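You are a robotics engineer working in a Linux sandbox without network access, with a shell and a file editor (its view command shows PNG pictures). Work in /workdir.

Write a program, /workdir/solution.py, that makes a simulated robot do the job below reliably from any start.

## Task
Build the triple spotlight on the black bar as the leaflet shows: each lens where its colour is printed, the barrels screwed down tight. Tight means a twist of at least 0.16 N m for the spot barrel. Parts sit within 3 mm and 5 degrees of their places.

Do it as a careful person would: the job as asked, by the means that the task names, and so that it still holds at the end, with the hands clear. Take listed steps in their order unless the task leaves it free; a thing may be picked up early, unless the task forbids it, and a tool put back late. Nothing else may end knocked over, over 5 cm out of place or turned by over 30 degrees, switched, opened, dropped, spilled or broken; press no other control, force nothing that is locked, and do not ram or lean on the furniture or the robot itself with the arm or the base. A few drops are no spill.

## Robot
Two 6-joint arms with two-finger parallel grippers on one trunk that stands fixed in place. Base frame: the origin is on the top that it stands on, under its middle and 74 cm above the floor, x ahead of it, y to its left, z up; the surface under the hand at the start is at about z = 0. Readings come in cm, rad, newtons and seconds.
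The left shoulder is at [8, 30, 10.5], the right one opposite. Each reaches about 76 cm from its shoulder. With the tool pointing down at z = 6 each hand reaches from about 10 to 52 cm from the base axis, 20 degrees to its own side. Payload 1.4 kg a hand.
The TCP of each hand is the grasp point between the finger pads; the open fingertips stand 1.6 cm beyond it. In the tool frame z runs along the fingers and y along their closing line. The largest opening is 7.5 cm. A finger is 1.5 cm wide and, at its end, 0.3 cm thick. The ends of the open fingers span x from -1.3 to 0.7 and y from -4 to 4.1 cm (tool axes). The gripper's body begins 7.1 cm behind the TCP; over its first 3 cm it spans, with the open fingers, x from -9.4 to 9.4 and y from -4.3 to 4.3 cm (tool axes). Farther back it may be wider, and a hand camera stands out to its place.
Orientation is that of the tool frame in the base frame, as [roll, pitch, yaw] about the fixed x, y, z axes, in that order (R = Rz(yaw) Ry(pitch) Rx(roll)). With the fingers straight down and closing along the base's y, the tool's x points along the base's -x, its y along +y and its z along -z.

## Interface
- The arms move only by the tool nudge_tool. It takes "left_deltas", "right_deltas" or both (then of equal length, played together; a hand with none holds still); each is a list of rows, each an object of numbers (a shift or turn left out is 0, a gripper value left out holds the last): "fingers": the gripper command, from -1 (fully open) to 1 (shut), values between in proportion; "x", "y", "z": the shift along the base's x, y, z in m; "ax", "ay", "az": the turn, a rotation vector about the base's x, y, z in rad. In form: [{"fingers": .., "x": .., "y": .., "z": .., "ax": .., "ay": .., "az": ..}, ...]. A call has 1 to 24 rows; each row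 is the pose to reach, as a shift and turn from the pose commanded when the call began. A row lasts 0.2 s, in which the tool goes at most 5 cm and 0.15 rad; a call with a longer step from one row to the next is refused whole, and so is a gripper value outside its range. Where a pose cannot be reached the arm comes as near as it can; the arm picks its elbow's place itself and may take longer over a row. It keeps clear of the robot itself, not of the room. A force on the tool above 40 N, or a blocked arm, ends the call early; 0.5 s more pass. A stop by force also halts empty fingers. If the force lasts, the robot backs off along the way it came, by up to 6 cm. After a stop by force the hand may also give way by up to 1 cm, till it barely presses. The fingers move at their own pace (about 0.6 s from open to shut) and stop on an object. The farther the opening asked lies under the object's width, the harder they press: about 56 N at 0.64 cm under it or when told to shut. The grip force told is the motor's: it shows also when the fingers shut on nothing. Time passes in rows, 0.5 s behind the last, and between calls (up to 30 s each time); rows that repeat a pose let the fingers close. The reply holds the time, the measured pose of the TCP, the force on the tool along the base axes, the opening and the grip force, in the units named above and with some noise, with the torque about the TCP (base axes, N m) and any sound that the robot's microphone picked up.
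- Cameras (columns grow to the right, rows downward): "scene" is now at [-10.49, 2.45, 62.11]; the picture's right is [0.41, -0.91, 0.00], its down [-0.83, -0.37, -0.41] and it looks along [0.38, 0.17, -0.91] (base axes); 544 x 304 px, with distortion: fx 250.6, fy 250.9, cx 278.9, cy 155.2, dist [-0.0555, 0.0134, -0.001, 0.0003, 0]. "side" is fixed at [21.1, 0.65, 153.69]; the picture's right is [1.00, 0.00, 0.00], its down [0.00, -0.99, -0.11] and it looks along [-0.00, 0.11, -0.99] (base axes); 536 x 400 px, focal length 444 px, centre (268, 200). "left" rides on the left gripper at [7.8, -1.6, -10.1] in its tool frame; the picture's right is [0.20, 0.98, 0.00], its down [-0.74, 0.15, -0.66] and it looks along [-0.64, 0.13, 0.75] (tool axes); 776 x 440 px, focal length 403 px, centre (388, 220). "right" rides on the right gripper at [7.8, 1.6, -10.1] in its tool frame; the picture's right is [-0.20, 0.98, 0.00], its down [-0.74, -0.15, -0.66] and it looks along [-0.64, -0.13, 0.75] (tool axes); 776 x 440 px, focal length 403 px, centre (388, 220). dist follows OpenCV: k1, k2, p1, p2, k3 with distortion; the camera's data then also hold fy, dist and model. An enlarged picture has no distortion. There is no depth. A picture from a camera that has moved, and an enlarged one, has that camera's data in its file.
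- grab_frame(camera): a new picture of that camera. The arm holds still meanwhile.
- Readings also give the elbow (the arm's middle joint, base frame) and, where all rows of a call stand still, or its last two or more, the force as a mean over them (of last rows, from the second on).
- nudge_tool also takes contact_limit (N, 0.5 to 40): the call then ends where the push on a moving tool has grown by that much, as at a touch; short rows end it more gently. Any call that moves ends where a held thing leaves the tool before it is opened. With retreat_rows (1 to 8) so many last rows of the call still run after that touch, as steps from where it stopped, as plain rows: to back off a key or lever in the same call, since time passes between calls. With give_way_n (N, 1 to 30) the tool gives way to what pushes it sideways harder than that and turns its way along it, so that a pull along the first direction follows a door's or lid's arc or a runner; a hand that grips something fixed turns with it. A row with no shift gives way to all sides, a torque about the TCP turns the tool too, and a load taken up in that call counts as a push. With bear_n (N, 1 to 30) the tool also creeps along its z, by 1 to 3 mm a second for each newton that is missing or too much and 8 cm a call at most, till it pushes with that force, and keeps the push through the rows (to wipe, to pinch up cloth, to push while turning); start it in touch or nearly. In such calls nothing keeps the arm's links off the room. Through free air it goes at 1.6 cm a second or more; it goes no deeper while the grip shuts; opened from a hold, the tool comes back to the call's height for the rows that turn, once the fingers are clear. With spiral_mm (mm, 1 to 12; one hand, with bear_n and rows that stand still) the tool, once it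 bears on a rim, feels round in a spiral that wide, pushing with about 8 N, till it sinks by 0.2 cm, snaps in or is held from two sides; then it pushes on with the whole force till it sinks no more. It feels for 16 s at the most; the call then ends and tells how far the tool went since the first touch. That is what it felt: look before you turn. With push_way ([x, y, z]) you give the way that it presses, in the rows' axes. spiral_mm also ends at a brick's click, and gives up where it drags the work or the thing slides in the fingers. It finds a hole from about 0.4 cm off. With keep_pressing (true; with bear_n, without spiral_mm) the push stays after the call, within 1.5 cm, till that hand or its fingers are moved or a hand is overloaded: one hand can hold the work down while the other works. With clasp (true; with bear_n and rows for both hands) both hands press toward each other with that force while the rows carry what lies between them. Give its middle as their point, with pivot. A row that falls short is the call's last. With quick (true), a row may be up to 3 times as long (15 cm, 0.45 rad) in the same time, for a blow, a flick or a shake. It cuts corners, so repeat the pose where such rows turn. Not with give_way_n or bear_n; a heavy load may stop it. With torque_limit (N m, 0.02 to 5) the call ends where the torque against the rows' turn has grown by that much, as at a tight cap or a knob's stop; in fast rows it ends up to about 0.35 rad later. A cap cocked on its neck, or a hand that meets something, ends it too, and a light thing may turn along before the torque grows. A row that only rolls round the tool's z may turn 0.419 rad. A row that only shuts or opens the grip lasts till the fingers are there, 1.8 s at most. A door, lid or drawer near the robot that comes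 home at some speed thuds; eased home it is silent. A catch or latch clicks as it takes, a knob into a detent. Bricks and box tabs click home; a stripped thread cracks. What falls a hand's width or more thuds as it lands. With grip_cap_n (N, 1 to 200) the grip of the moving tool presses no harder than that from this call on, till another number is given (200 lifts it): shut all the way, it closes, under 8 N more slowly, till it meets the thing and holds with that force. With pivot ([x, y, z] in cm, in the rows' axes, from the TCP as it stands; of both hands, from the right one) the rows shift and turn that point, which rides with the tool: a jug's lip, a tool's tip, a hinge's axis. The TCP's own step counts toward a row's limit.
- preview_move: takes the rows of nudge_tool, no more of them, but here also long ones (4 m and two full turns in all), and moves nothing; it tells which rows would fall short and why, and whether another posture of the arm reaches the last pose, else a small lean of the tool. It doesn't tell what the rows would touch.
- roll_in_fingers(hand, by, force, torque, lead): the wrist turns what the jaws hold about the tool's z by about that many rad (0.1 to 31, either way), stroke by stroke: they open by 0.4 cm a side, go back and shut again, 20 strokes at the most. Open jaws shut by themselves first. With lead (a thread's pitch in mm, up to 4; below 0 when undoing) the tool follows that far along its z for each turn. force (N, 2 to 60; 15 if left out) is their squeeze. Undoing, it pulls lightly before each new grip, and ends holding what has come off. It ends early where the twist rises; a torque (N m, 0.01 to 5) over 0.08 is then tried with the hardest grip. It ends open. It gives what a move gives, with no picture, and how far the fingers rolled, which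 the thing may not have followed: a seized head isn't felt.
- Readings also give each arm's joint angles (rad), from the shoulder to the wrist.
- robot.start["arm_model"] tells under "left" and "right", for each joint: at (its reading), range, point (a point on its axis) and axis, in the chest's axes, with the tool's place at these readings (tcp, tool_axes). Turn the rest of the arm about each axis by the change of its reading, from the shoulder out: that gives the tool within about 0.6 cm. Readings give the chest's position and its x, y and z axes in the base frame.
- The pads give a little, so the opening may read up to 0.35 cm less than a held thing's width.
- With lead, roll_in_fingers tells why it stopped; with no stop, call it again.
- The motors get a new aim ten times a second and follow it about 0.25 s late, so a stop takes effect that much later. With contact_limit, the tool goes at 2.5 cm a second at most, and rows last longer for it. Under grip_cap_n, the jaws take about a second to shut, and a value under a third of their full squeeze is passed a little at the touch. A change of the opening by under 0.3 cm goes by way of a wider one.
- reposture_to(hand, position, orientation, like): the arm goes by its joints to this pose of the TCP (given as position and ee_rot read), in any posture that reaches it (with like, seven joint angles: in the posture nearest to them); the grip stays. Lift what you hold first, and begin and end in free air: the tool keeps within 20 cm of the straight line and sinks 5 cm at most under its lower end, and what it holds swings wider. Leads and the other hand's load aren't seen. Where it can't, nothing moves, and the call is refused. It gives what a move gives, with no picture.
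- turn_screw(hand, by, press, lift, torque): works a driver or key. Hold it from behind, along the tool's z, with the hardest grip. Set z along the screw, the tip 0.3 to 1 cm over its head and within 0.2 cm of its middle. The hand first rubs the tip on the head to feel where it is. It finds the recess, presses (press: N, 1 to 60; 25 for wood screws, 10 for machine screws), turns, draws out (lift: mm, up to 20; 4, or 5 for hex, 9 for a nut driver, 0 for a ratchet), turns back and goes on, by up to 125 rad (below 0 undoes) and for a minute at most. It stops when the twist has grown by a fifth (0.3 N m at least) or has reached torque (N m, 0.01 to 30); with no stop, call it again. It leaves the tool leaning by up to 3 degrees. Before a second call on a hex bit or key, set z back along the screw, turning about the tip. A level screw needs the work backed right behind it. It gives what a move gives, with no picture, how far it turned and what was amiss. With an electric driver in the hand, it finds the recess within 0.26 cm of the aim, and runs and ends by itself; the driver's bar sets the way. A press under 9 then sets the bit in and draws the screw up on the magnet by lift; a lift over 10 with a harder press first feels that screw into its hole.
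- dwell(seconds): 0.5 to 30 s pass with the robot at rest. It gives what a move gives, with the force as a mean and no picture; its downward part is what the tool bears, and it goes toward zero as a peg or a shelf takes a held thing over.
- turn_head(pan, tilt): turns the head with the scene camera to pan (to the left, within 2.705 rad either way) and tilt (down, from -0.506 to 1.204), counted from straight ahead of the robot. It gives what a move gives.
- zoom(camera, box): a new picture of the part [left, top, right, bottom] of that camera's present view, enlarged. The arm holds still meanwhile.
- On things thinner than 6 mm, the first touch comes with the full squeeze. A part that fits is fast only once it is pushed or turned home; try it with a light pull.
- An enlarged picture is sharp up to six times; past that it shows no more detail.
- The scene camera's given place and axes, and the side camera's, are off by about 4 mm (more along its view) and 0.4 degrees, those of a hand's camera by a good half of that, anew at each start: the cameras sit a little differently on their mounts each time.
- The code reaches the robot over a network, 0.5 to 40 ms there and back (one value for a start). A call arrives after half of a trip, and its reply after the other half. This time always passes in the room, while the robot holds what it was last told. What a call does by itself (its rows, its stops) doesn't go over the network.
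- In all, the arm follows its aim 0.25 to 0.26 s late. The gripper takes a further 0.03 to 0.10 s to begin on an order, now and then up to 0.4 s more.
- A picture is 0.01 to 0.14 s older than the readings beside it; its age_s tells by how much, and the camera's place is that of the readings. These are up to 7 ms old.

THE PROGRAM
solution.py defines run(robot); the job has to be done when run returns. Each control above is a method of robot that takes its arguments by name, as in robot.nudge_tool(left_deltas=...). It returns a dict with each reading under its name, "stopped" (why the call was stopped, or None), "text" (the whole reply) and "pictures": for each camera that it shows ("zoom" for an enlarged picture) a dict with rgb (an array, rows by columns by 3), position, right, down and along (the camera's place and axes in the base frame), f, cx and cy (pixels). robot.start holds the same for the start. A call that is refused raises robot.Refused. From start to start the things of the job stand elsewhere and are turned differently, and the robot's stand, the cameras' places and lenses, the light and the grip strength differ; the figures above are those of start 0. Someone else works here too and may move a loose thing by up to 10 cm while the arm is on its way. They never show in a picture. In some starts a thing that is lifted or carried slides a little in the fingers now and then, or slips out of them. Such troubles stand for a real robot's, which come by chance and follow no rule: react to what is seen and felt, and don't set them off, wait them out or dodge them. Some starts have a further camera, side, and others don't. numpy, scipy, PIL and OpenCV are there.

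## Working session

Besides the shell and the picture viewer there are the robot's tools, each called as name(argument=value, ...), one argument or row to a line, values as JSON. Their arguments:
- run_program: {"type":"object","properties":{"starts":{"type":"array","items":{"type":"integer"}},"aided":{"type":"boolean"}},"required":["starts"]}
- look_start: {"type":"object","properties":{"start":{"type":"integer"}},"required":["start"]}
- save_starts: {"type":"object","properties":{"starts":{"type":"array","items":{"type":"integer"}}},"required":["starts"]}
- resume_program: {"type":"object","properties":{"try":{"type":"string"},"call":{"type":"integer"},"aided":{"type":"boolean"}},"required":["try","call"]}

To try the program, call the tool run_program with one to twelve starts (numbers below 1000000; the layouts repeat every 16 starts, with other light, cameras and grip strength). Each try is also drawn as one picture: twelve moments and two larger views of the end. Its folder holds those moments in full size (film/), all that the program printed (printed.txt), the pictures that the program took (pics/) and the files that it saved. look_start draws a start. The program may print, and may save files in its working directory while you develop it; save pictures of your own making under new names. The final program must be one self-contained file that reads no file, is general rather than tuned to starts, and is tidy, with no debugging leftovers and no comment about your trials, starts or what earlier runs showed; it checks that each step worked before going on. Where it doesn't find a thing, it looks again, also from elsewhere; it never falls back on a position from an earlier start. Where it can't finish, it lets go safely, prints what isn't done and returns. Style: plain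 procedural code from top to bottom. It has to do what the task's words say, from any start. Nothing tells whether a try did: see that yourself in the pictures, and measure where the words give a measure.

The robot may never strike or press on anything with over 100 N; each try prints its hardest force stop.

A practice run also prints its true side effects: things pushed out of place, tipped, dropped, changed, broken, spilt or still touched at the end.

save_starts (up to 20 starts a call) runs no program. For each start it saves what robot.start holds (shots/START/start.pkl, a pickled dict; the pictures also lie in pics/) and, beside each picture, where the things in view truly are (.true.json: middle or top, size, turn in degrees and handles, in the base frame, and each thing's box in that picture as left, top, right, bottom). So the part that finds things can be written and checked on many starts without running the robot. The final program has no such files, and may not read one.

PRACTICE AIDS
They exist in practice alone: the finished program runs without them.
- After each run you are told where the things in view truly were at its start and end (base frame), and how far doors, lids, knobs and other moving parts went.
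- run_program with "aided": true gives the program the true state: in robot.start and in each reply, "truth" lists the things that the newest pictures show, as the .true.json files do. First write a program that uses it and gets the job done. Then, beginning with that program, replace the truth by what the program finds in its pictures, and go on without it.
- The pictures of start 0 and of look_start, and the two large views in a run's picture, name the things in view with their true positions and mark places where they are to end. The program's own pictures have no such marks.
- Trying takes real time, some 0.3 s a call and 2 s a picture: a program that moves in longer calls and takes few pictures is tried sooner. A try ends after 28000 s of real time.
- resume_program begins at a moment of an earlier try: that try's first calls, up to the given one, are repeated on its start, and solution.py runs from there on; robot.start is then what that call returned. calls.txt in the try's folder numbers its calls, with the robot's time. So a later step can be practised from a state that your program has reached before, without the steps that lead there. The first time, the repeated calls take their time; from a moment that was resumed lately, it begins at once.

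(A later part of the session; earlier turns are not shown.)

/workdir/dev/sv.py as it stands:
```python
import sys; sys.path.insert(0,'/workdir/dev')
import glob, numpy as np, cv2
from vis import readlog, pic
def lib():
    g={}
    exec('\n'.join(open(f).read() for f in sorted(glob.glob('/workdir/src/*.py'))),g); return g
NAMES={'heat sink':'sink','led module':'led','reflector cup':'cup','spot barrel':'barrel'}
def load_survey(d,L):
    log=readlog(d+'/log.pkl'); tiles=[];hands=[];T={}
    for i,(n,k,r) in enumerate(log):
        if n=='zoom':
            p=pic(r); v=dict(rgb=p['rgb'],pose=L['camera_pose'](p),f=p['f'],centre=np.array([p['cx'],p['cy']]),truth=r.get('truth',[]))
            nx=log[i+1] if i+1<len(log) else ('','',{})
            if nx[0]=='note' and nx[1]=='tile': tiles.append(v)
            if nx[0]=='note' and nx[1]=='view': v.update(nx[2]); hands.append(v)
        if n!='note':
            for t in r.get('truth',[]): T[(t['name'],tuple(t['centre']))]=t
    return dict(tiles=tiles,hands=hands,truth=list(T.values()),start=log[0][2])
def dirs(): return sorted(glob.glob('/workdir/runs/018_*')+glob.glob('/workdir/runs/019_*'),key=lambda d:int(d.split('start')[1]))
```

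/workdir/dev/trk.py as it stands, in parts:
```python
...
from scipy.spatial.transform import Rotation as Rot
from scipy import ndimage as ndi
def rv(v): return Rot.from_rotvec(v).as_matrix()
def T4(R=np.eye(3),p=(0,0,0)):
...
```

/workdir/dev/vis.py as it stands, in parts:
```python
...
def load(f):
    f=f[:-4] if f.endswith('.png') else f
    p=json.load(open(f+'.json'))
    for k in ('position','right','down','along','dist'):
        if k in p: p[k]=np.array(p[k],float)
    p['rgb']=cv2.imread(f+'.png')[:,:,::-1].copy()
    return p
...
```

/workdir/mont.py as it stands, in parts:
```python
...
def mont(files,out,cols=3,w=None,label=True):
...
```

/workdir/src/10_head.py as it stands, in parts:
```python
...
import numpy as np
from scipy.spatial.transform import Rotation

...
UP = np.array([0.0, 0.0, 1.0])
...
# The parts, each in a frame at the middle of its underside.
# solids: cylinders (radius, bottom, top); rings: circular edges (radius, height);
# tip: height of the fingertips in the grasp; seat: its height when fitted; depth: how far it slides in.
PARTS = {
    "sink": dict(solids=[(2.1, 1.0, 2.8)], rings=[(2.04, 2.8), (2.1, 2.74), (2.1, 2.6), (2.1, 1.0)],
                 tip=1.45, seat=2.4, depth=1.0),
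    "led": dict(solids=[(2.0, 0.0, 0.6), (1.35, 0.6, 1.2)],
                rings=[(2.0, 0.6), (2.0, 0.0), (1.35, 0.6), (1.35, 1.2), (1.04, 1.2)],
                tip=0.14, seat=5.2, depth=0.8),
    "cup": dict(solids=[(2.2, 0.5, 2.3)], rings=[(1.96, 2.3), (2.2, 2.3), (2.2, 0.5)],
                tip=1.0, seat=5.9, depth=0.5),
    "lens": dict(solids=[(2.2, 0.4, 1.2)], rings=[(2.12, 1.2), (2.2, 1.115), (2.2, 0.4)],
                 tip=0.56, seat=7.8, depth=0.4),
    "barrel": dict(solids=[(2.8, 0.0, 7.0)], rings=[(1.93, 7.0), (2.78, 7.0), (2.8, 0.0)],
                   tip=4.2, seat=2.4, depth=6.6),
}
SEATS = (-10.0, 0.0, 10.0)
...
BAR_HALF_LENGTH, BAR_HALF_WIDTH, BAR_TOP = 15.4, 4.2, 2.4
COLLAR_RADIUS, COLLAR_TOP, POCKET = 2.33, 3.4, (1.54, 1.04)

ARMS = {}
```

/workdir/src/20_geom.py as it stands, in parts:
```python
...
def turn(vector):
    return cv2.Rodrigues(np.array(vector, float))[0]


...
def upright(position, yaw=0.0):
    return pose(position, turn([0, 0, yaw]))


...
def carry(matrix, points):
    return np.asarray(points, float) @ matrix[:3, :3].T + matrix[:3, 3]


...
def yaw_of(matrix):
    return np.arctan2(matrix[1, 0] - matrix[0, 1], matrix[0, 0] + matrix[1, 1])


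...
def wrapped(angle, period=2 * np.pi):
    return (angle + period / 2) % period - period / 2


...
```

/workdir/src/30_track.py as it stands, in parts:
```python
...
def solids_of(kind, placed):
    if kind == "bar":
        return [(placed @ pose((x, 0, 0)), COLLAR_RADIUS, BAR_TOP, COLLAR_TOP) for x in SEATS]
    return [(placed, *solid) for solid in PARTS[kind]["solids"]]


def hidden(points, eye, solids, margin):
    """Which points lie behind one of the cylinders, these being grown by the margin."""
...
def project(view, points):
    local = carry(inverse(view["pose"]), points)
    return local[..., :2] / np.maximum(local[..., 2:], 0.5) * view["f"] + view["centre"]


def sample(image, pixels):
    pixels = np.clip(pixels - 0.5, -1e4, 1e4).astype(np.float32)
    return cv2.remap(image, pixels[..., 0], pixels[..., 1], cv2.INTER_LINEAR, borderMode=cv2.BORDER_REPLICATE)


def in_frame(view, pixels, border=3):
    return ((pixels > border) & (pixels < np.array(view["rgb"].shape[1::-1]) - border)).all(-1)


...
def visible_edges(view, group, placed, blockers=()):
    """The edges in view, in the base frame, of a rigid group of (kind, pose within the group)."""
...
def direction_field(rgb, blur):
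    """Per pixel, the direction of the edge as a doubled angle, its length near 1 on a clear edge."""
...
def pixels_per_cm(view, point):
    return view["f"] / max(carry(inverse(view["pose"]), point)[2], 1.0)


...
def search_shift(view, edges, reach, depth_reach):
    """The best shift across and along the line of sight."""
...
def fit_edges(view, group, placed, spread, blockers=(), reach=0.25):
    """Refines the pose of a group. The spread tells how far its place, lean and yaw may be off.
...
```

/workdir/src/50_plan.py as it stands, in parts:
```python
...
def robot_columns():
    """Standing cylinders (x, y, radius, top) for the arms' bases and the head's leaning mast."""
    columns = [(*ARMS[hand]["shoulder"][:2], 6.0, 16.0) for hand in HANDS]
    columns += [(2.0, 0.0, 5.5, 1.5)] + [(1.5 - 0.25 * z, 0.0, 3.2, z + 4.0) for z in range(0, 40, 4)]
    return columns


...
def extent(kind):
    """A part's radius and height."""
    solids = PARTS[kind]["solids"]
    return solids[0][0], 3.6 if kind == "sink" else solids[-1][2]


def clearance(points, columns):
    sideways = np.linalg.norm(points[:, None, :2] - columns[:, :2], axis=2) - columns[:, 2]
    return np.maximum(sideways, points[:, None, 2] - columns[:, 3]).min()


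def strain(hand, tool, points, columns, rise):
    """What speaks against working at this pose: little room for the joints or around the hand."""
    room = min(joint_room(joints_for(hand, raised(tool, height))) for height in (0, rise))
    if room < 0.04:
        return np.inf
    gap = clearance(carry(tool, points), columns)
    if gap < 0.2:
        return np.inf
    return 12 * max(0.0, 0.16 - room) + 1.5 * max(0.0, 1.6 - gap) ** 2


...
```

```bash
cd /workdir && cat > src/35_find.py <<'E'
# ---------------------------------------------------------------- finding things in a picture

def ground_points(view, pixels, height):
    """Where the rays through the pixels meet a level plane."""
    rays = np.c_[(pixels - view["centre"]) / view["f"], np.ones(len(pixels))] @ view["pose"][:3, :3].T
    eye = view["pose"][:3, 3]
    return eye + rays * (eye[2] - height) / np.maximum(-rays[:, 2:], 0.3)


def shades(view):
    """Per pixel, how much warmer and how much lighter than the table it is, as logarithms."""
    if "shades" not in view:
        image = np.log(cv2.GaussianBlur(view["rgb"].astype(np.float32), (0, 0), 1.0) + 8)
        image = np.dstack([image[..., 0] - image[..., 2], image.mean(2)])
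        brown = image[::4, ::4][np.abs(image[::4, ::4, 0] - 0.5) < 0.28]
        view["shades"] = (image - (np.median(brown, axis=0) if len(brown) > 200 else [0.5, 4.7])).astype(np.float32)
    return view["shades"]


def like_table(shade):
    return (np.abs(shade[..., 0]) < 0.21) & (np.abs(shade[..., 1]) < 0.65)


def level_grid(low, high, step, height):
    x, y = np.meshgrid(np.arange(low[0], high[0], step), np.arange(low[1], high[1], step), indexing="ij")
    return np.dstack([x, y, np.full(x.shape, height)])


def ring_centres(view, radius, height, step=0.15):
    """The places on the table over which a level circle of that size shows, each with its clarity."""
    rows, columns = view["rgb"].shape[:2]
    corners = ground_points(view, np.array([(0, 0), (columns, 0), (0, rows), (columns, rows)], float), height)
    low, high = np.maximum(corners.min(0)[:2], MAP_LOW), np.minimum(corners.max(0)[:2], MAP_HIGH)
    if (high - low).min() < 6:
        return []
    grid = level_grid(low, high, step, height)
    pixels = project(view, grid)
    field = direction_field(sample(view["rgb"], pixels), 1.1) * in_frame(view, pixels)[..., None]
    u, v = np.meshgrid(*[np.arange(-3, 3.01, step)] * 2)
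    ring = np.exp(-((np.hypot(u, v) - radius) / step) ** 2)
    clarity = sum(cv2.filter2D(field[..., k], -1, ring / ring.sum() * wave(2 * np.arctan2(v, u)))
                  for k, wave in enumerate((np.cos, np.sin)))
    peaks = (clarity > 0.42) & (clarity == cv2.dilate(clarity, np.ones((9, 9))))
    return list(zip(grid[peaks] * [1, 1, 0], clarity[peaks]))


def probe(view, centre, radius, height, half_arc=3.06):
    """The shades along a level circle, or along the arc of it that faces the camera."""
    toward = view["pose"][:2, 3] - centre[:2]
    angles = np.arctan2(toward[1], toward[0]) + np.linspace(-half_arc, half_arc, 40)
    points = centre + np.c_[radius * np.cos(angles), radius * np.sin(angles), np.full(40, height)]
    return sample(shades(view), project(view, points)[None])[0]


def looks_like(view, centre, look):
    for circle_at, warmth, lightness, unevenness in look:
        shade = probe(view, centre, *circle_at)
        measures = (*np.median(shade, axis=0), shade[:, 1].std())
        if not all(low <= value <= high for value, (low, high) in zip(measures, (warmth, lightness, unevenness))):
            return False
    return True


def spot_parts(view):
    """The parts that stand on the table in this picture."""
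    things = []
    for kind, part in PARTS.items():
        radius, height = part["face"]
        for centre, clarity in ring_centres(view, radius, height):
            whole = in_frame(view, project(view, centre + UP * height), radius * pixels_per_cm(view, centre))
            if whole and like_table(probe(view, centre, extent(kind)[0] + 1.2, 0.0)).mean() > 0.3:
                things += [dict(kind=kind, colour=colour, pose=upright(centre), clarity=clarity)
                           for (name, colour), look in LOOKS.items() if name == kind and looks_like(view, centre, look)]
    return distinct(things)


def distance(thing, other):
    return np.linalg.norm((thing["pose"] - other["pose"])[:2, 3])


def distinct(things):
    kept = []
    for thing in sorted(things, key=lambda thing: -thing["clarity"]):
        if all(distance(thing, other) > 3.5 for other in kept):
            kept.append(thing)
    return kept


def share_of_views(views, test, height, step):
    """A map of the table: the share of the pictures of each place in which its shade passes the test."""
    grid = level_grid(MAP_LOW, MAP_HIGH, step, height)
    passed, seen = np.zeros((2, *grid.shape[:2]), np.float32)
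    for view in views:
        pixels = project(view, grid)
        passed += test(sample(shades(view), pixels)) & in_frame(view, pixels)
        seen += in_frame(view, pixels)
    return passed / np.maximum(seen, 1)


def spot_bar(views, step=0.5):
    """The pose of a dark oblong of the bar's size that has brass at its seats, and how well it matches."""
    dark = share_of_views(views, lambda shade: (shade[..., 0] < -0.2) & (shade[..., 1] < 0), BAR_TOP, step)
    brass = share_of_views(views, lambda shade: shade[..., 0] > 0.3, COLLAR_TOP, step)
    offsets = level_grid((-19, -19), (19.1, 19.1), step, 0.0)
    best = (0.0, None)
    for yaw in np.arange(0, np.pi, 0.04):
        x, y, _ = np.abs(offsets @ turn([0, 0, yaw])).transpose(2, 0, 1)
        outside = np.maximum(x - BAR_HALF_LENGTH, y - BAR_HALF_WIDTH)
        from_seat = np.hypot(np.minimum(x, np.abs(x - SEATS[2])), y)
        terms = ((dark, (outside < 0) & (from_seat > 3), 1.0), (dark, np.abs(outside - 1.6) < 1.0, -1.0),
                 (brass, np.abs(from_seat - 2.0) < 0.5, 0.5))
        match = sum(cv2.filter2D(layer, -1, weight * mask / mask.sum()) for layer, mask, weight in terms)
        if match.max() > best[0]:
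            cell = np.array(np.unravel_index(match.argmax(), match.shape))
            best = (match.max(), upright((*(MAP_LOW + step * cell), 0), yaw))
    return best


def printed_warmth(view, bar):
    """For each seat, how much amber (above 0) or blue (below 0) is printed beside it."""
    warmth = []
    for x in SEATS:
        strip = level_grid((-2.4, 2.8), (2.4, 3.95), 0.07, BAR_TOP).reshape(-1, 3)
        points = carry(bar, np.vstack([strip, strip * [1, -1, 1]]) + [x, 0, 0])
        pixels = project(view, points)
        seen = in_frame(view, pixels) & ~hidden(points, view["pose"][:3, 3], solids_of("bar", bar), 0.25)
        shade = sample(shades(view), pixels[None])[0]
        warmth.append(np.mean(seen & (shade[:, 0] > 0.2)) - np.mean(seen & (shade[:, 0] < -0.7)))
    return warmth


def overhang_map(views):
    """For each square cm, how far it lies beyond the bare table: under the leaflet, a carton or past an edge."""
    bare = (share_of_views(views, like_table, 0.0, 1.0) > 0.1).astype(np.uint8)
    bare = cv2.morphologyEx(bare, cv2.MORPH_OPEN, np.ones((3, 3)))
    patches = ndimage.label(bare)[0]
    large = np.bincount(patches.ravel())[patches] > 60
    grid = level_grid(MAP_LOW, MAP_HIGH, 1.0, 0.0)
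    robot = clearances(grid.reshape(-1, 3), np.array(robot_columns())).reshape(bare.shape) < 3
    bare = ndimage.distance_transform_edt(~(bare.astype(bool) & large | robot)) <= 5
    bare = ndimage.distance_transform_edt(ndimage.binary_fill_holes(bare)) > 5
    return ndimage.distance_transform_edt(~bare).astype(np.float32)


E
python3 - <<'E'
s=open('src/10_head.py').read()
s=s.replace("from scipy.spatial.transform import Rotation","from scipy import ndimage\nfrom scipy.spatial.transform import Rotation")
s=s.replace("# solids: cylinders (radius, bottom, top); rings: circular edges (radius, height);\n","# solids: cylinders (radius, bottom, top); rings: circular edges (radius, height); face: the clearest of them;\n")
s=s.replace("tip=1.45,","face=(2.08, 2.8), tip=1.45,").replace("tip=0.14,","face=(2.0, 0.6), tip=0.14,").replace("tip=1.0,","face=(2.1, 2.3), tip=1.0,").replace("tip=0.56,","face=(2.17, 1.15), tip=0.56,").replace("tip=4.2,","face=(1.93, 7.0), tip=4.2,")
s=s.replace("\nARMS = {}",'''
# How the parts look along circles (radius, height[, half of the arc facing the camera]):
# the ranges of warmth and lightness, compared with the table's, and of the unevenness of the lightness.
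GREY, ANY, EVEN = (-0.75, -0.18), (-9.0, 9.0), (0.0, 0.1)
LOOKS = {
    ("sink", None): [((0.6, 2.8), GREY, (0.05, 9), EVEN), ((1.7, 3.1), GREY, (0.0, 9), (0.09, 0.45))],
    ("led", None): [((0.4, 0.7), (0.3, 9), ANY, ANY), ((1.2, 1.2), GREY, (0.4, 9), (0, 0.25)),
                    ((1.7, 0.6), GREY, (0.35, 9), ANY)],
    ("cup", None): [((1.3, 1.6), GREY, (-0.6, 0.6), (0.2, 9)), ((2.08, 2.3), (-0.75, -0.1), (-9, -0.05), ANY),
                    ((2.2, 1.4, 1.0), ANY, (-9, -0.2), ANY)],
    ("lens", "amber"): [((0.6, 1.2), (0.45, 9), (-0.3, 9), EVEN), ((1.7, 1.2), (0.45, 9), (-0.3, 9), EVEN)],
    ("lens", "white"): [((0.6, 1.2), GREY, (0.45, 9), EVEN), ((1.7, 1.2), GREY, (0.45, 9), (0, 0.07))],
    ("lens", "blue"): [((0.6, 1.2), (-9, -1.0), ANY, EVEN), ((1.7, 1.2), (-9, -1.0), ANY, EVEN)],
    ("barrel", None): [((1.2, 7.0), ANY, (-9, 0.3), ANY), ((2.36, 7.0), GREY, (0.5, 9), (0, 0.25)),
                       ((2.8, 5.0, 1.0), GREY, (0.0, 9), ANY)],
}
MAP_LOW, MAP_HIGH = np.array([-20.0, -85.0]), np.array([85.0, 85.0])

ARMS = {}''')
open('src/10_head.py','w').write(s)
s=open('src/50_plan.py').read()
s=s.replace('''def clearance(points, columns):
    sideways = np.linalg.norm(points[:, None, :2] - columns[:, :2], axis=2) - columns[:, 2]
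    return np.maximum(sideways, points[:, None, 2] - columns[:, 3]).min()''','''def clearances(points, columns):
    sideways = np.hypot(points[:, :1] - columns[:, 0], points[:, 1:2] - columns[:, 1]) - columns[:, 2]
    return np.maximum(sideways, points[:, 2:] - columns[:, 3]).min(1)''').replace("gap = clearance(carry(tool, points), columns)","gap = clearances(carry(tool, points), columns).min()")
open('src/50_plan.py','w').write(s)
E
cat > dev/t5.py <<'E'
from sv import *
import pickle,time
L=lib(); globals().update(L); np.set_printoptions(precision=2,suppress=True,linewidth=200)
for h,y in(('left',30),('right',-30)): ARMS[h]=dict(shoulder=np.array([6,y,10.5]))
D=pickle.load(open('/tmp/surveys.pkl','rb')); out=[]; fp=[]
for s,S in D.items():
    t0=time.time()
    T=[(NAMES.get(t['name'],'lens' if t['name'].endswith('lens') else None),t) for t in S['truth']]; T=[x for x in T if x[0]]
    found=set(); fh=set(); msg=''
    for vi,v in enumerate(S['tiles']+S['hands']):
        for p in spot_parts(v):
            c=p['pose'][:3,3]; m=[i for i,(k,t) in enumerate(T) if k==p['kind'] and np.hypot(*(c[:2]-t['centre'][:2]))<(5 if 'tool' in v else 2.2) and (k!='lens' or t['name'].startswith(p['colour']))]
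            if m: (fh if 'tool' in v else found).update(m)
            else:
                msg+=' FP(%d %s %s %s %.2f)'%(vi,p['kind'],p['colour'],c[:2].round(),p['clarity']); px=project(v,c+UP*2); fp.append(cv2.getRectSubPix(v['rgb'],(160,160),tuple(px.tolist()))[:,:,::-1])
    for i,(k,t) in enumerate(T):
        if i not in found: msg+=' miss(%s %s %s)'%(t['name'],t['centre'][:2],'hand ok' if i in fh else 'NONE')
    t1=time.time(); m,B=spot_bar(S['tiles'][4:]); tb=[t for t in S['truth'] if t['name']=='ceiling bar'][0]
    print(s,len(T),'%.1f %.1f'%(t1-t0,time.time()-t1),'bar %.2f'%m,B[:2,3]-tb['centre'][:2],np.degrees(wrapped(yaw_of(B)-np.radians(tb['yaw']),np.pi)).round(1),msg)
    O=overhang_map(S['tiles']); G=level_grid(MAP_LOW,MAP_HIGH,1/3,0.); M=np.zeros(G.shape,np.uint8)
    for v in S['tiles'][4:]:
        px=project(v,G); ok=in_frame(v,px); M[ok]=sample(v['rgb'],px)[ok]
    O3=np.kron(O,np.ones((3,3)))[:M.shape[0],:M.shape[1]]; M[O3>0]=M[O3>0]//2+np.array([100,0,60],np.uint8); out.append(M[::-1,::-1,::-1].copy())
sys.path.insert(0,'/workdir'); from mont import mont
mont(out,'/tmp/m.png',4,400)
if fp: mont(fp,'/tmp/fp.png',10)
E
cd dev && python3 t5.py
```

```text
16 15 4.0 0.7 bar 1.29 [ 0.2 -0.2] -0.3 
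17 15 3.9 0.7 bar 1.35 [-0.4  0.3] -0.9  miss(white lens [15.2, -38.7] hand ok)
18 15 3.8 0.7 bar 1.34 [-0.4 -0.4] -0.5  FP(13 sink None [43. 23.] 0.64)
19 15 3.9 0.7 bar 1.33 [0.2 0.4] 0.7 
20 15 3.9 0.7 bar 1.33 [-0.3 -0.1] 0.1 
21 15 4.1 0.8 bar 1.34 [-0.5  0.5] 0.4 
22 15 4.2 0.7 bar 1.23 [-1.5 -0.5] -0.6 
23 15 4.2 0.7 bar 1.26 [-0.4 -0.1] -1.7  FP(13 sink None [42. 27.] 0.68)
24 15 4.2 0.7 bar 1.33 [-1.1 -0.1] 0.3 
25 15 4.1 0.7 bar 1.35 [-0.7 -0.1] -0.6 
26 16 4.6 0.8 bar 1.31 [ 0.7 -0.3] -0.9  FP(21 sink None [46. -5.] 0.61) miss(spot barrel [43.8, -28.0] NONE) miss(led module [12.2, 39.2] hand ok)
27 15 4.6 0.8 bar 1.33 [-0.4  0.5] 1.5 
28 15 4.3 0.8 bar 1.32 [-0.2 -0.1] -0.7  FP(19 cup None [54. 39.] 0.63)
29 15 4.6 0.8 bar 1.29 [-0.6  0.8] 1.7  miss(amber lens [14.7, -34.3] hand ok)
30 15 4.5 0.8 bar 1.34 [-0.6  1.1] 0.7  FP(13 sink None [45. 27.] 0.66)
31 15 4.6 0.8 bar 1.28 [-0.5 -0.6] -1.6 
```

View /tmp/m.png

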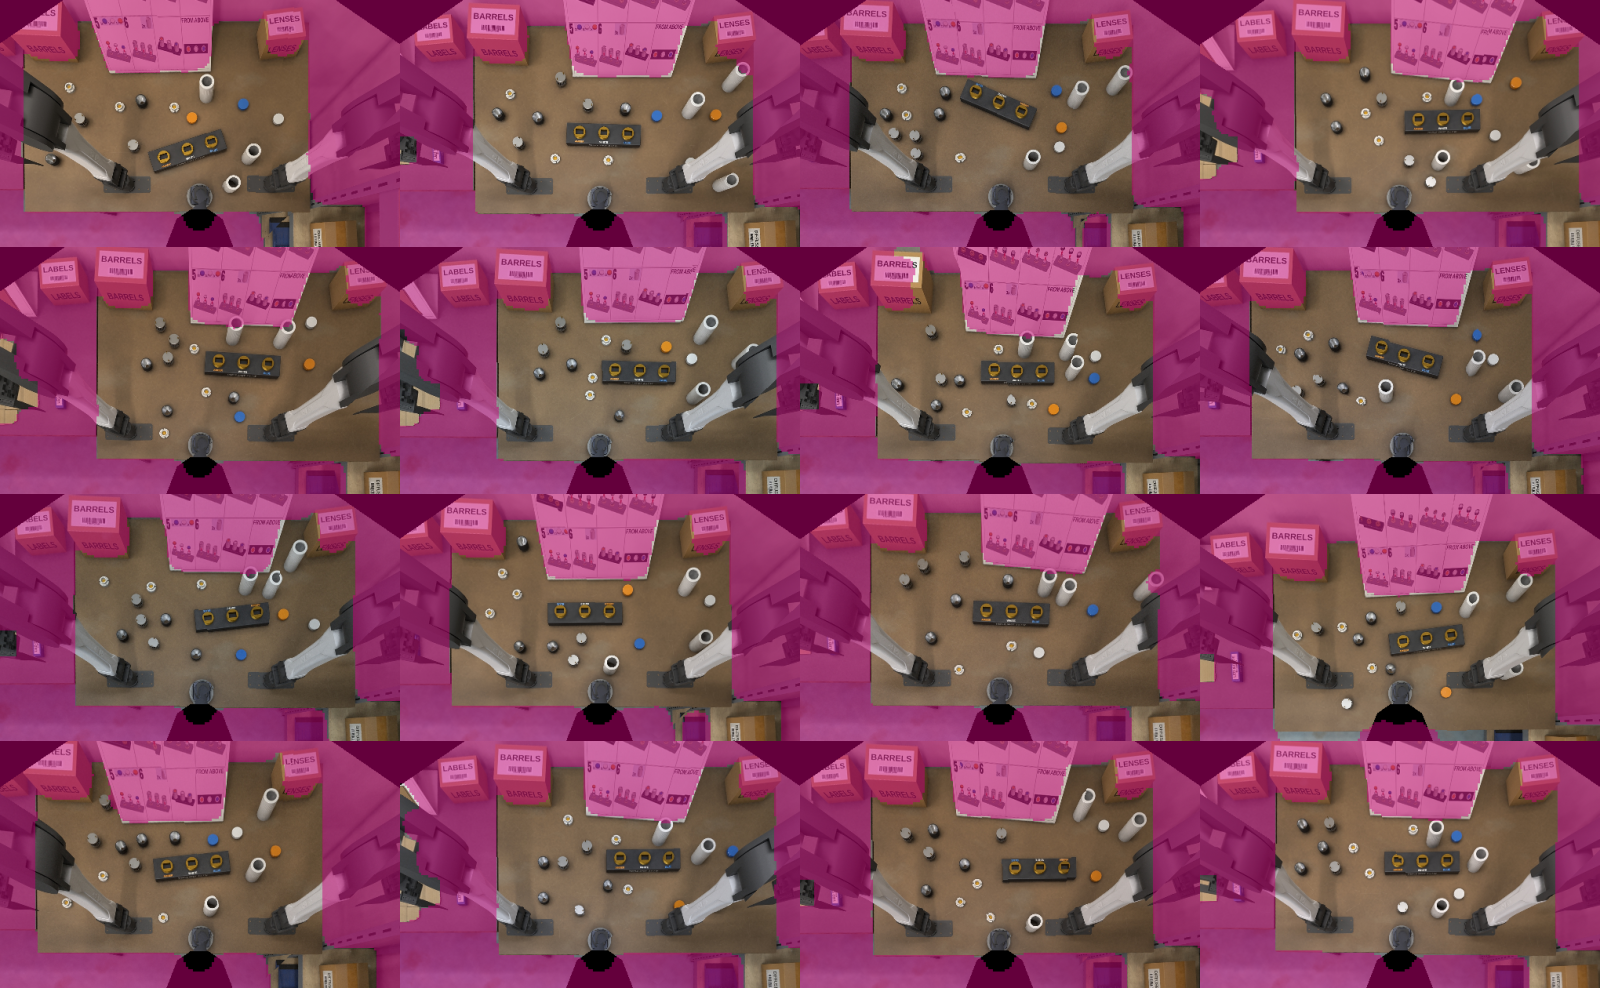

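```bash
cd /workdir/dev && cat > t6.py <<'E'
from sv import *
import pickle,time
L=lib(); globals().update(L); np.set_printoptions(precision=2,suppress=True,linewidth=200)
D=pickle.load(open('/tmp/surveys.pkl','rb')); out=[]
for s,vi,c in ((18,13,(43,23)),(23,13,(42,27)),(26,21,(46,-5)),(28,19,(54,39)),(30,13,(45,27))):
    v=(D[s]['tiles']+D[s]['hands'])[vi]; px=project(v,np.array([*c,2.])); out.append(cv2.resize(cv2.getRectSubPix(v['rgb'],(100,100),tuple(px.tolist()))[:,:,::-1],(300,300)))
    for k in('sink','cup'):
        for p,cl in ring_centres(v,*PARTS[k]['face']):
            if np.hypot(*(p[:2]-c))<2.5: print(s,k,round(cl,2),looks_like(v,p,LOOKS[k,None]),[np.r_[np.median(probe(v,p,*a),axis=0),probe(v,p,*a)[:,1].std()] for a in((.6,2.8),(1.1,2.8),(1.7,3.1),(1.3,1.6),(2.08,2.3),(2.2,1.4,1))])
for s in (16,19,22,24,27):
    v=D[s]['tiles'][7]; sh=shades(v); out.append(cv2.resize(cv2.applyColorMap(np.clip(128+sh[...,0]*300,0,255).astype(np.uint8),cv2.COLORMAP_JET),(300,170)))
sys.path.insert(0,'/workdir'); from mont import mont
mont(out,'/tmp/m.png',5)
E
python3 t6.py
```

```text
18 sink 0.64 True [array([-0.46,  0.38,  0.09], dtype=float32), array([-0.46,  0.29,  0.27], dtype=float32), array([-0.44,  0.01,  0.23], dtype=float32), array([-0.46,  0.05,  0.65], dtype=float32), array([-0.33, -0.29,  0.57], dtype=float32), array([-0.17, -1.12,  0.29], dtype=float32)]
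18 cup 0.64 True [array([-0.46,  0.4 ,  0.2 ], dtype=float32), array([-0.47,  0.35,  0.13], dtype=float32), array([-0.4 ,  0.02,  0.23], dtype=float32), array([-0.46,  0.17,  0.36], dtype=float32), array([-0.34, -0.26,  0.22], dtype=float32), array([-0.27, -1.13,  0.09], dtype=float32)]
23 sink 0.68 True [array([-0.46,  0.3 ,  0.07], dtype=float32), array([-0.48,  0.26,  0.27], dtype=float32), array([-0.43,  0.02,  0.27], dtype=float32), array([-0.46, -0.08,  0.64], dtype=float32), array([-0.32, -0.49,  0.61], dtype=float32), array([-0.13, -1.34,  0.23], dtype=float32)]
23 cup 0.67 True [array([-0.45,  0.25,  0.08], dtype=float32), array([-0.47,  0.33,  0.19], dtype=float32), array([-0.38, -0.09,  0.28], dtype=float32), array([-0.47,  0.03,  0.38], dtype=float32), array([-0.31, -0.26,  0.2 ], dtype=float32), array([-0.18, -1.33,  0.16], dtype=float32)]
26 sink 0.61 True [array([-0.42,  0.33,  0.07], dtype=float32), array([-0.42,  0.34,  0.23], dtype=float32), array([-0.4 ,  0.07,  0.28], dtype=float32), array([-0.4 , -0.37,  0.71], dtype=float32), array([-0.35, -0.14,  0.56], dtype=float32), array([-0.24, -1.11,  0.13], dtype=float32)]
26 cup 0.62 False [array([-0.41,  0.27,  0.04], dtype=float32), array([-0.43,  0.4 ,  0.22], dtype=float32), array([-0.19,  0.24,  0.23], dtype=float32), array([-0.42,  0.22,  0.41], dtype=float32), array([-0.39, -0.  ,  0.21], dtype=float32), array([-0.23, -1.11,  0.13], dtype=float32)]
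28 sink 0.61 True [array([-0.35,  0.22,  0.01], dtype=float32), array([-0.35,  0.22,  0.08], dtype=float32), array([-0.27,  0.14,  0.2 ], dtype=float32), array([-0.3 , -0.23,  0.57], dtype=float32), array([-0.26, -0.18,  0.5 ], dtype=float32), array([-0.1 , -0.52,  0.09], dtype=float32)]
28 cup 0.63 True [array([-0.35,  0.22,  0.01], dtype=float32), array([-0.33,  0.19,  0.07], dtype=float32), array([-0.  , -0.07,  0.19], dtype=float32), array([-0.33,  0.16,  0.24], dtype=float32), array([-0.13, -0.06,  0.11], dtype=float32), array([-0.28, -0.77,  0.21], dtype=float32)]
30 sink 0.66 True [array([-0.45,  0.32,  0.1 ], dtype=float32), array([-0.47,  0.25,  0.25], dtype=float32), array([-0.44,  0.07,  0.23], dtype=float32), array([-0.44, -0.05,  0.67], dtype=float32), array([-0.31, -0.4 ,  0.61], dtype=float32), array([-0.15, -1.15,  0.24], dtype=float32)]
30 cup 0.65 True [array([-0.45,  0.28,  0.12], dtype=float32), array([-0.48,  0.34,  0.19], dtype=float32), array([-0.39, -0.08,  0.24], dtype=float32), array([-0.48,  0.14,  0.44], dtype=float32), array([-0.36, -0.38,  0.31], dtype=float32), array([-0.24, -1.24,  0.1 ], dtype=float32)]
```

View /tmp/m.png

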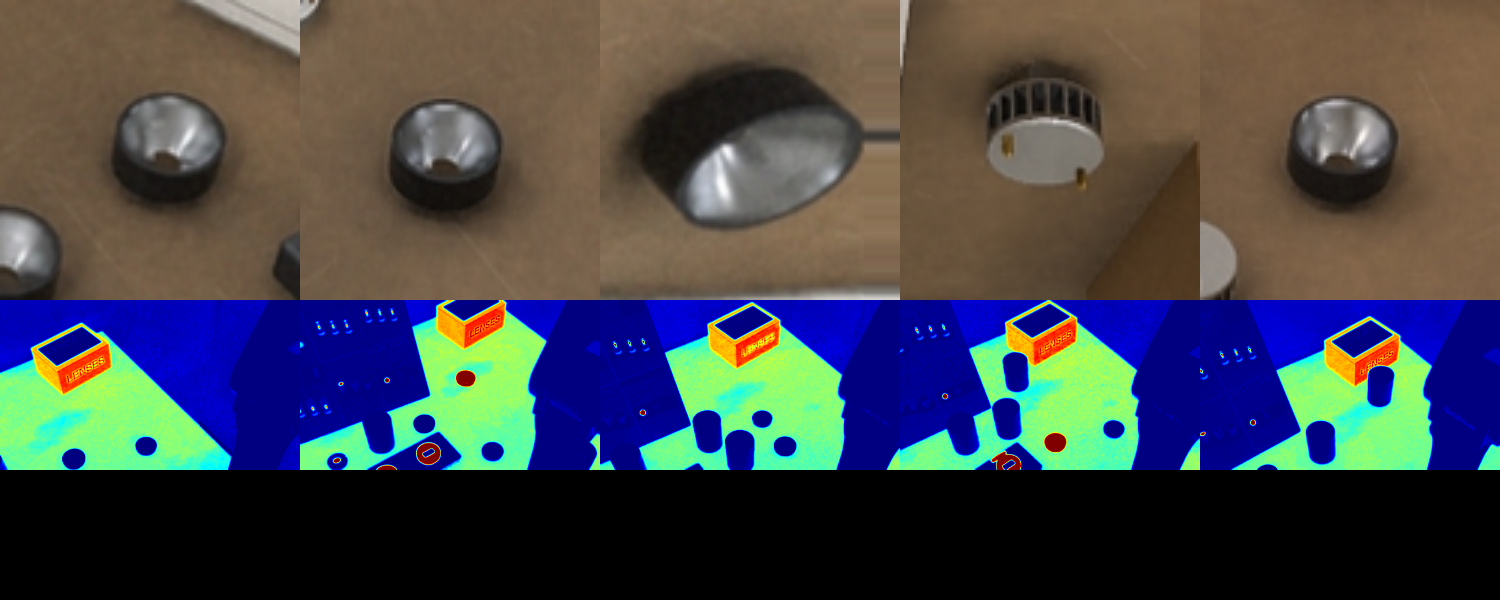

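```bash
cd /workdir && python3 - <<'E'
import re
s=open('src/10_head.py').read()
i=s.index("# How the parts look"); j=s.index("MAP_LOW")
s=s[:i]+'''# How the parts look along circles (radius, height[, half of the arc that faces the camera]): the ranges of
# warmth and lightness, compared with the table's, of the lightness's spread and of its deepest dip.
GREY, EVEN = (-0.75, -0.18), (0.0, 0.09)
LOOKS = {
    ("sink", None): {(0.6, 2.8): dict(warmth=GREY, lightness=(-0.05, 9), spread=EVEN),
                     (1.2, 2.8): dict(spread=EVEN), (1.7, 3.1): dict(warmth=GREY, dip=(0.25, 9))},
    ("led", None): {(0.4, 0.7): dict(warmth=(0.3, 9)), (1.2, 1.2): dict(warmth=GREY, lightness=(0.4, 9)),
                    (1.7, 0.6): dict(warmth=GREY, lightness=(0.35, 9))},
    ("cup", None): {(1.3, 2.3): dict(warmth=GREY, lightness=(-0.6, 0.7), spread=(0.11, 9)),
                    (2.08, 2.3): dict(warmth=(-0.75, -0.1), lightness=(-9, 0.05)),
                    (2.2, 1.4, 1.0): dict(lightness=(-9, -0.2))},
    ("lens", "amber"): {(r, 1.2): dict(warmth=(0.45, 9), lightness=(-0.3, 9), spread=EVEN) for r in (0.6, 1.7)},
    ("lens", "white"): {(r, 1.2): dict(warmth=GREY, lightness=(0.45, 9), dip=(0, 0.2)) for r in (0.6, 1.2, 1.7)},
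    ("lens", "blue"): {(r, 1.2): dict(warmth=(-9, -1.0), spread=EVEN) for r in (0.6, 1.7)},
    ("barrel", None): {(1.2, 7.0): dict(lightness=(-9, 0.3)), (2.36, 7.0): dict(warmth=GREY, lightness=(0.5, 9)),
                       (2.8, 5.0, 1.0): dict(warmth=GREY, lightness=(0.0, 9))},
}
'''+s[j:]
open('src/10_head.py','w').write(s)
s=open('src/35_find.py').read()
i=s.index("def looks_like"); j=s.index("def spot_parts")
s=s[:i]+'''def looks_like(view, centre, look):
    for place, ranges in look.items():
        warmth, lightness = probe(view, centre, *place).T
        least, lower, middle, upper = np.percentile(lightness, (1, 25, 50, 75))
        measures = dict(warmth=np.median(warmth), lightness=middle, spread=upper - lower, dip=middle - least)
        if not all(low <= measures[name] <= high for name, (low, high) in ranges.items()):
            return False
    return True


'''+s[j:]
s=s.replace("(np.abs(shade[..., 0]) < 0.21) &","(np.abs(shade[..., 0] + 0.04) < 0.16) &")
open('src/35_find.py','w').write(s)
E
cd dev && python3 t5.py
```

```text
16 15 4.6 0.8 bar 1.29 [ 0.2 -0.2] -0.3  FP(10 barrel None [56. -1.] 0.50) FP(10 barrel None [56.  4.] 0.50)
17 15 4.7 0.8 bar 1.35 [-0.4  0.3] -0.9  FP(7 barrel None [ 54. -27.] 0.48) FP(7 barrel None [ 54. -21.] 0.47) FP(10 barrel None [ 54. -27.] 0.48) FP(10 barrel None [ 54. -21.] 0.46) miss(white lens [15.2, -38.7] hand ok)
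18 15 4.8 0.8 bar 1.34 [-0.4 -0.4] -0.5  FP(7 barrel None [ 53. -13.] 0.56) FP(10 barrel None [53. -7.] 0.49) FP(10 barrel None [ 53. -12.] 0.47)
19 15 4.7 0.8 bar 1.33 [0.2 0.4] 0.7  FP(7 barrel None [ 52. -35.] 0.49) FP(21 barrel None [ 51. -32.] 0.43)
20 15 4.6 0.8 bar 1.33 [-0.3 -0.1] 0.1  FP(7 barrel None [ 53. -29.] 0.47) FP(10 barrel None [ 53. -29.] 0.47)
21 15 4.8 0.8 bar 1.34 [-0.5  0.5] 0.4  FP(7 barrel None [ 55. -32.] 0.48) FP(7 barrel None [ 55. -26.] 0.47) FP(10 barrel None [ 55. -26.] 0.48)
22 15 4.9 0.8 bar 1.23 [-1.5 -0.5] -0.6  FP(7 barrel None [ 48. -23.] 0.48) FP(7 barrel None [ 48. -17.] 0.47) FP(10 barrel None [ 48. -24.] 0.47)
23 15 4.9 0.8 bar 1.26 [-0.4 -0.1] -1.7  FP(7 barrel None [ 52. -20.] 0.49) FP(7 barrel None [ 53. -15.] 0.48) FP(10 barrel None [ 53. -16.] 0.48)
24 15 4.8 0.8 bar 1.33 [-1.1 -0.1] 0.3 
25 15 4.7 0.8 bar 1.35 [-0.7 -0.1] -0.6  FP(7 barrel None [ 50. -18.] 0.53) FP(10 barrel None [ 50. -16.] 0.47)
26 16 4.8 0.8 bar 1.31 [ 0.7 -0.3] -0.9  FP(7 barrel None [ 53. -32.] 0.49) FP(21 barrel None [ 51. -33.] 0.43) miss(spot barrel [43.8, -28.0] NONE) miss(led module [12.2, 39.2] hand ok)
27 15 4.7 0.8 bar 1.33 [-0.4  0.5] 1.5  FP(7 barrel None [ 45. -25.] 0.46) FP(10 barrel None [ 45. -25.] 0.45) FP(10 barrel None [ 45. -18.] 0.43)
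28 15 4.7 0.8 bar 1.32 [-0.2 -0.1] -0.7  FP(10 barrel None [52. -1.] 0.48) FP(10 barrel None [53. -6.] 0.48)
29 15 4.7 0.8 bar 1.29 [-0.6  0.8] 1.7  FP(7 barrel None [ 52. -33.] 0.49) miss(amber lens [14.7, -34.3] NONE)
30 15 4.6 0.8 bar 1.34 [-0.6  1.1] 0.7  FP(7 barrel None [ 53. -15.] 0.49) FP(7 barrel None [ 52. -20.] 0.49) FP(10 barrel None [ 52. -20.] 0.49) FP(10 barrel None [ 52. -15.] 0.49)
31 15 4.7 0.8 bar 1.28 [-0.5 -0.6] -1.6  FP(7 barrel None [ 53. -26.] 0.48) FP(7 barrel None [ 53. -20.] 0.48) FP(10 barrel None [ 53. -26.] 0.48) FP(21 barrel None [ 53. -26.] 0.43)
```

View /tmp/m.png

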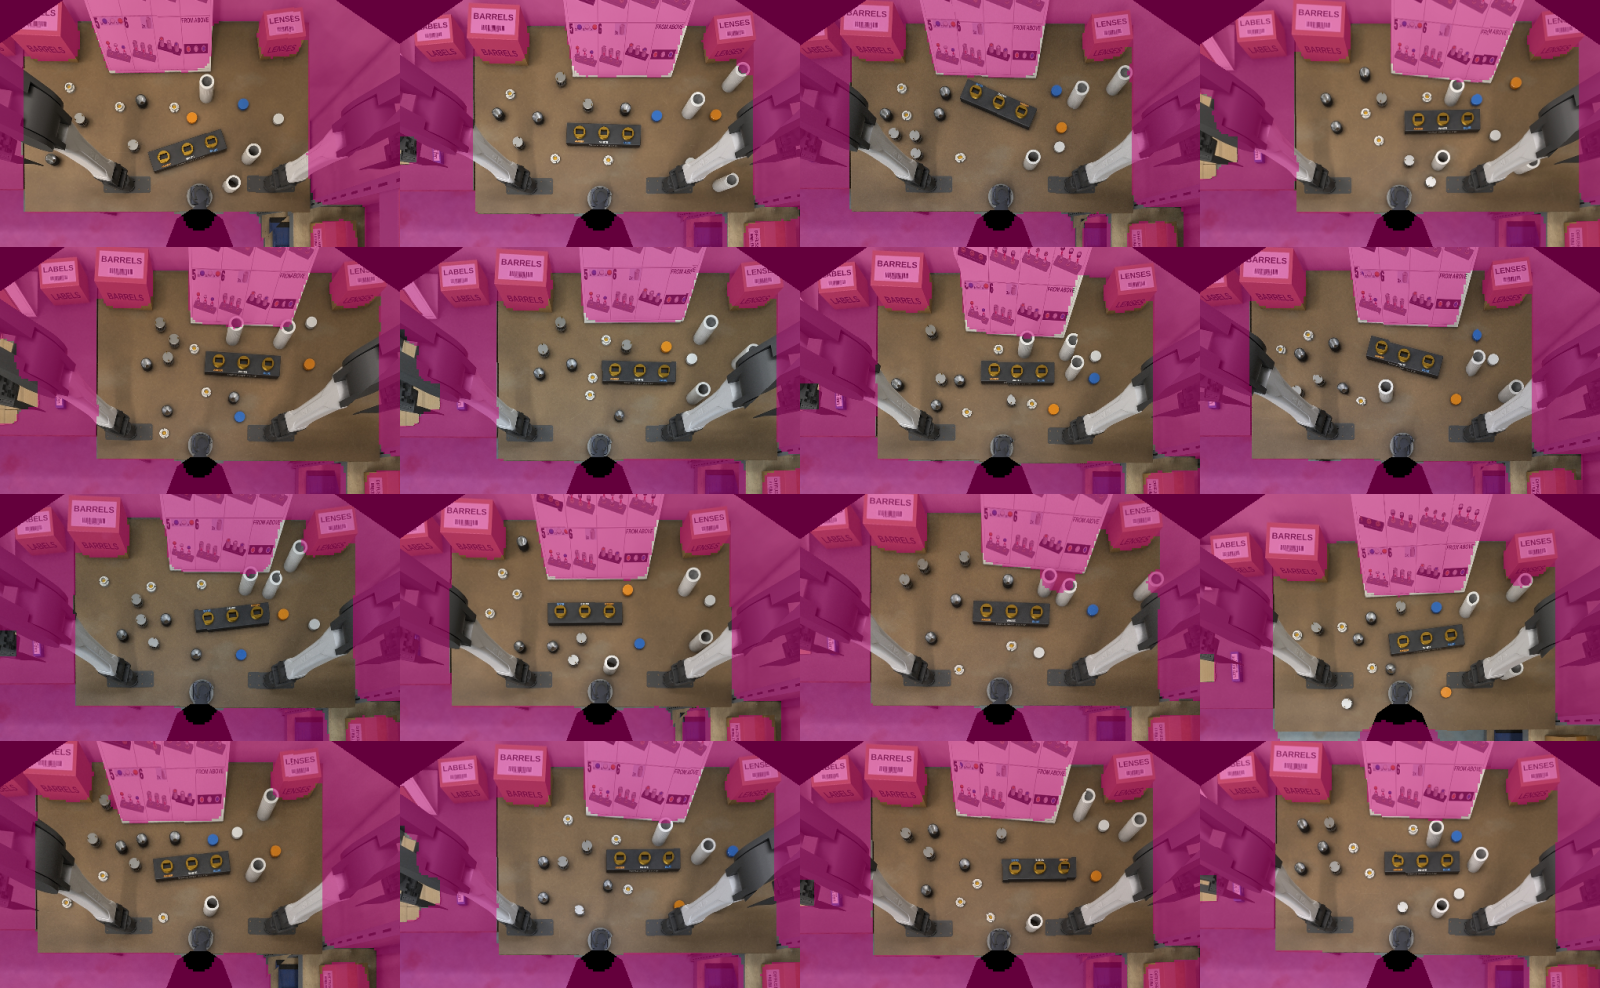

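```bash
cd /workdir && python3 - <<'E'
s=open('src/10_head.py').read()
s=s.replace('''{(1.2, 7.0): dict(lightness=(-9, 0.3)), (2.36, 7.0): dict(warmth=GREY, lightness=(0.5, 9)),
                       (2.8, 5.0, 1.0): dict(warmth=GREY, lightness=(0.0, 9))},''','''{(1.2, 7.0): dict(warmth=(-0.75, 0.1), lightness=(-9, 0.3)),
                       (2.36, 7.0): dict(warmth=GREY, lightness=(0.5, 9), spread=(0, 0.15)),
                       (2.8, 5.0, 1.0): dict(warmth=GREY, lightness=(0.0, 9))},''')
open('src/10_head.py','w').write(s)
s=open('src/35_find.py').read()
s=s.replace("like_table(probe(view, centre, extent(kind)[0] + 1.2, 0.0)).mean() > 0.3:","np.mean(np.abs(probe(view, centre, extent(kind)[0] + 1.2, 0.0)[:, 0]) < 0.21) > 0.3:")
s=s.replace('''def like_table(shade):
    return (np.abs(shade[..., 0] + 0.04) < 0.16) & (np.abs(shade[..., 1]) < 0.65)


''','').replace("bare = (share_of_views(views, like_table, 0.0, 1.0) > 0.1).astype(np.uint8)\n    bare = cv2.morphologyEx(bare,","bare = share_of_views(views, lambda shade: (np.abs(shade + [0.04, 0]) < [0.16, 0.65]).all(-1), 0.0, 1.0) > 0.1\n    bare = cv2.morphologyEx(bare.astype(np.uint8),")
open('src/35_find.py','w').write(s)
s=open('dev/t5.py').read()
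s=s.replace("    O=overhang_map","""    v=min(S['tiles'][4:],key=lambda v:np.abs(project(v,B[:3,3])/np.array(v['rgb'].shape[1::-1])-.5).max()); g=[('bar',np.eye(4))]
    B=search_shift(v,visible_edges(v,g,B),1.2,.5)@B; B,c=fit_edges(v,g,B,(.7,.01,.04),reach=.4); print('     ',round(c,2),np.array(printed_warmth(v,B)),'flip' if abs(wrapped(yaw_of(B)-np.radians(tb['yaw'])))>1 else 'same')
    O=overhang_map""")
open('dev/t5.py','w').write(s)
E
cd dev && python3 t5.py
```

```text
16 15 4.8 0.8 bar 1.29 [ 0.2 -0.2] -0.3 
      0.93 [-0.1  0.   0.2] flip
17 15 4.7 0.8 bar 1.35 [-0.4  0.3] -0.9  miss(white lens [15.2, -38.7] hand ok)
      0.89 [-0.26  0.    0.17] flip
18 15 4.5 0.8 bar 1.34 [-0.4 -0.4] -0.5 
      0.85 [ 0.17  0.   -0.16] same
19 15 4.5 0.8 bar 1.33 [0.2 0.4] 0.7 
      0.86 [-0.3   0.    0.24] flip
20 15 4.7 0.8 bar 1.33 [-0.3 -0.1] 0.1 
      0.9 [-0.29  0.    0.22] flip
21 15 4.5 0.8 bar 1.34 [-0.5  0.5] 0.4 
      0.85 [-0.28  0.    0.2 ] flip
22 15 4.6 0.8 bar 1.23 [-1.5 -0.5] -0.6 
      0.95 [-0.26  0.    0.2 ] flip
23 15 4.7 0.8 bar 1.26 [-0.4 -0.1] -1.7 
      0.86 [-0.26  0.    0.21] flip
24 15 4.6 0.8 bar 1.33 [-1.1 -0.1] 0.3 
      0.88 [ 0.21  0.   -0.18] same
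25 15 4.7 0.8 bar 1.35 [-0.7 -0.1] -0.6 
      0.83 [ 0.17  0.   -0.16] same
26 16 4.5 0.8 bar 1.31 [ 0.7 -0.3] -0.9  miss(spot barrel [43.8, -28.0] NONE) miss(led module [12.2, 39.2] hand ok)
      0.87 [-0.28  0.    0.22] flip
27 15 4.8 0.8 bar 1.33 [-0.4  0.5] 1.5 
      0.95 [-0.27  0.    0.19] flip
28 15 4.5 0.8 bar 1.32 [-0.2 -0.1] -0.7  FP(21 sink None [ 73. -38.] 0.43)
      0.86 [-0.28  0.    0.22] flip
29 15 4.4 0.7 bar 1.29 [-0.6  0.8] 1.7  miss(amber lens [14.7, -34.3] NONE)
      0.87 [-0.29  0.    0.23] flip
30 15 4.3 0.7 bar 1.34 [-0.6  1.1] 0.7 
      0.85 [ 0.2   0.   -0.17] same
31 15 4.3 0.8 bar 1.28 [-0.5 -0.6] -1.6 
      0.88 [-0.28  0.    0.23] flip
```

```bash
cd /workdir/dev && cat > t6.py <<'E'
from sv import *
import pickle,time
L=lib(); globals().update(L); np.set_printoptions(precision=2,suppress=True,linewidth=200)
D=pickle.load(open('/tmp/surveys.pkl','rb')); out=[]
for s,vi in ((29,3),(26,1),(17,3),(17,2)):
    v=D[s]['hands'][vi]; im=v['rgb'][:,:,::-1].copy()
    for p in spot_parts(v): cv2.putText(im,p['kind'],tuple(project(v,p['pose'][:3,3]).astype(int).tolist()),0,.6,(0,255,0),2)
    out.append(im)
v=D[29]['hands'][3]
for p,cl in ring_centres(v,*PARTS['lens']['face']): print(p,cl,[np.percentile(probe(v,p,r,1.2),(25,50,75),axis=0).T for r in (.6,1.7)],np.mean(np.abs(probe(v,p,3.4,0)[:,0])<.21))
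sys.path.insert(0,'/workdir'); from mont import mont
mont(out,'/tmp/m.png',2,600)
E
python3 t6.py
```

```text
[ 12.4  -55.75   0.  ] 0.6181673 [array([[-0.39, -0.37, -0.37],
       [-0.5 , -0.37, -0.32]]), array([[-0.4 , -0.38, -0.35],
       [-0.7 , -0.42, -0.33]])] 0.0
[ 15.55 -35.65   0.  ] 0.81338984 [array([[ 1.28,  1.31,  1.34],
       [-0.01,  0.  ,  0.02]]), array([[ 1.28,  1.34,  1.4 ],
       [-0.06, -0.02,  0.04]])] 1.0
[ 24.1 -58.    0. ] 0.81996953 [array([[-0.43, -0.43, -0.43],
       [ 0.82,  0.82,  0.83]]), array([[-0.44, -0.43, -0.43],
       [ 0.82,  0.83,  0.84]])] 0.875
```

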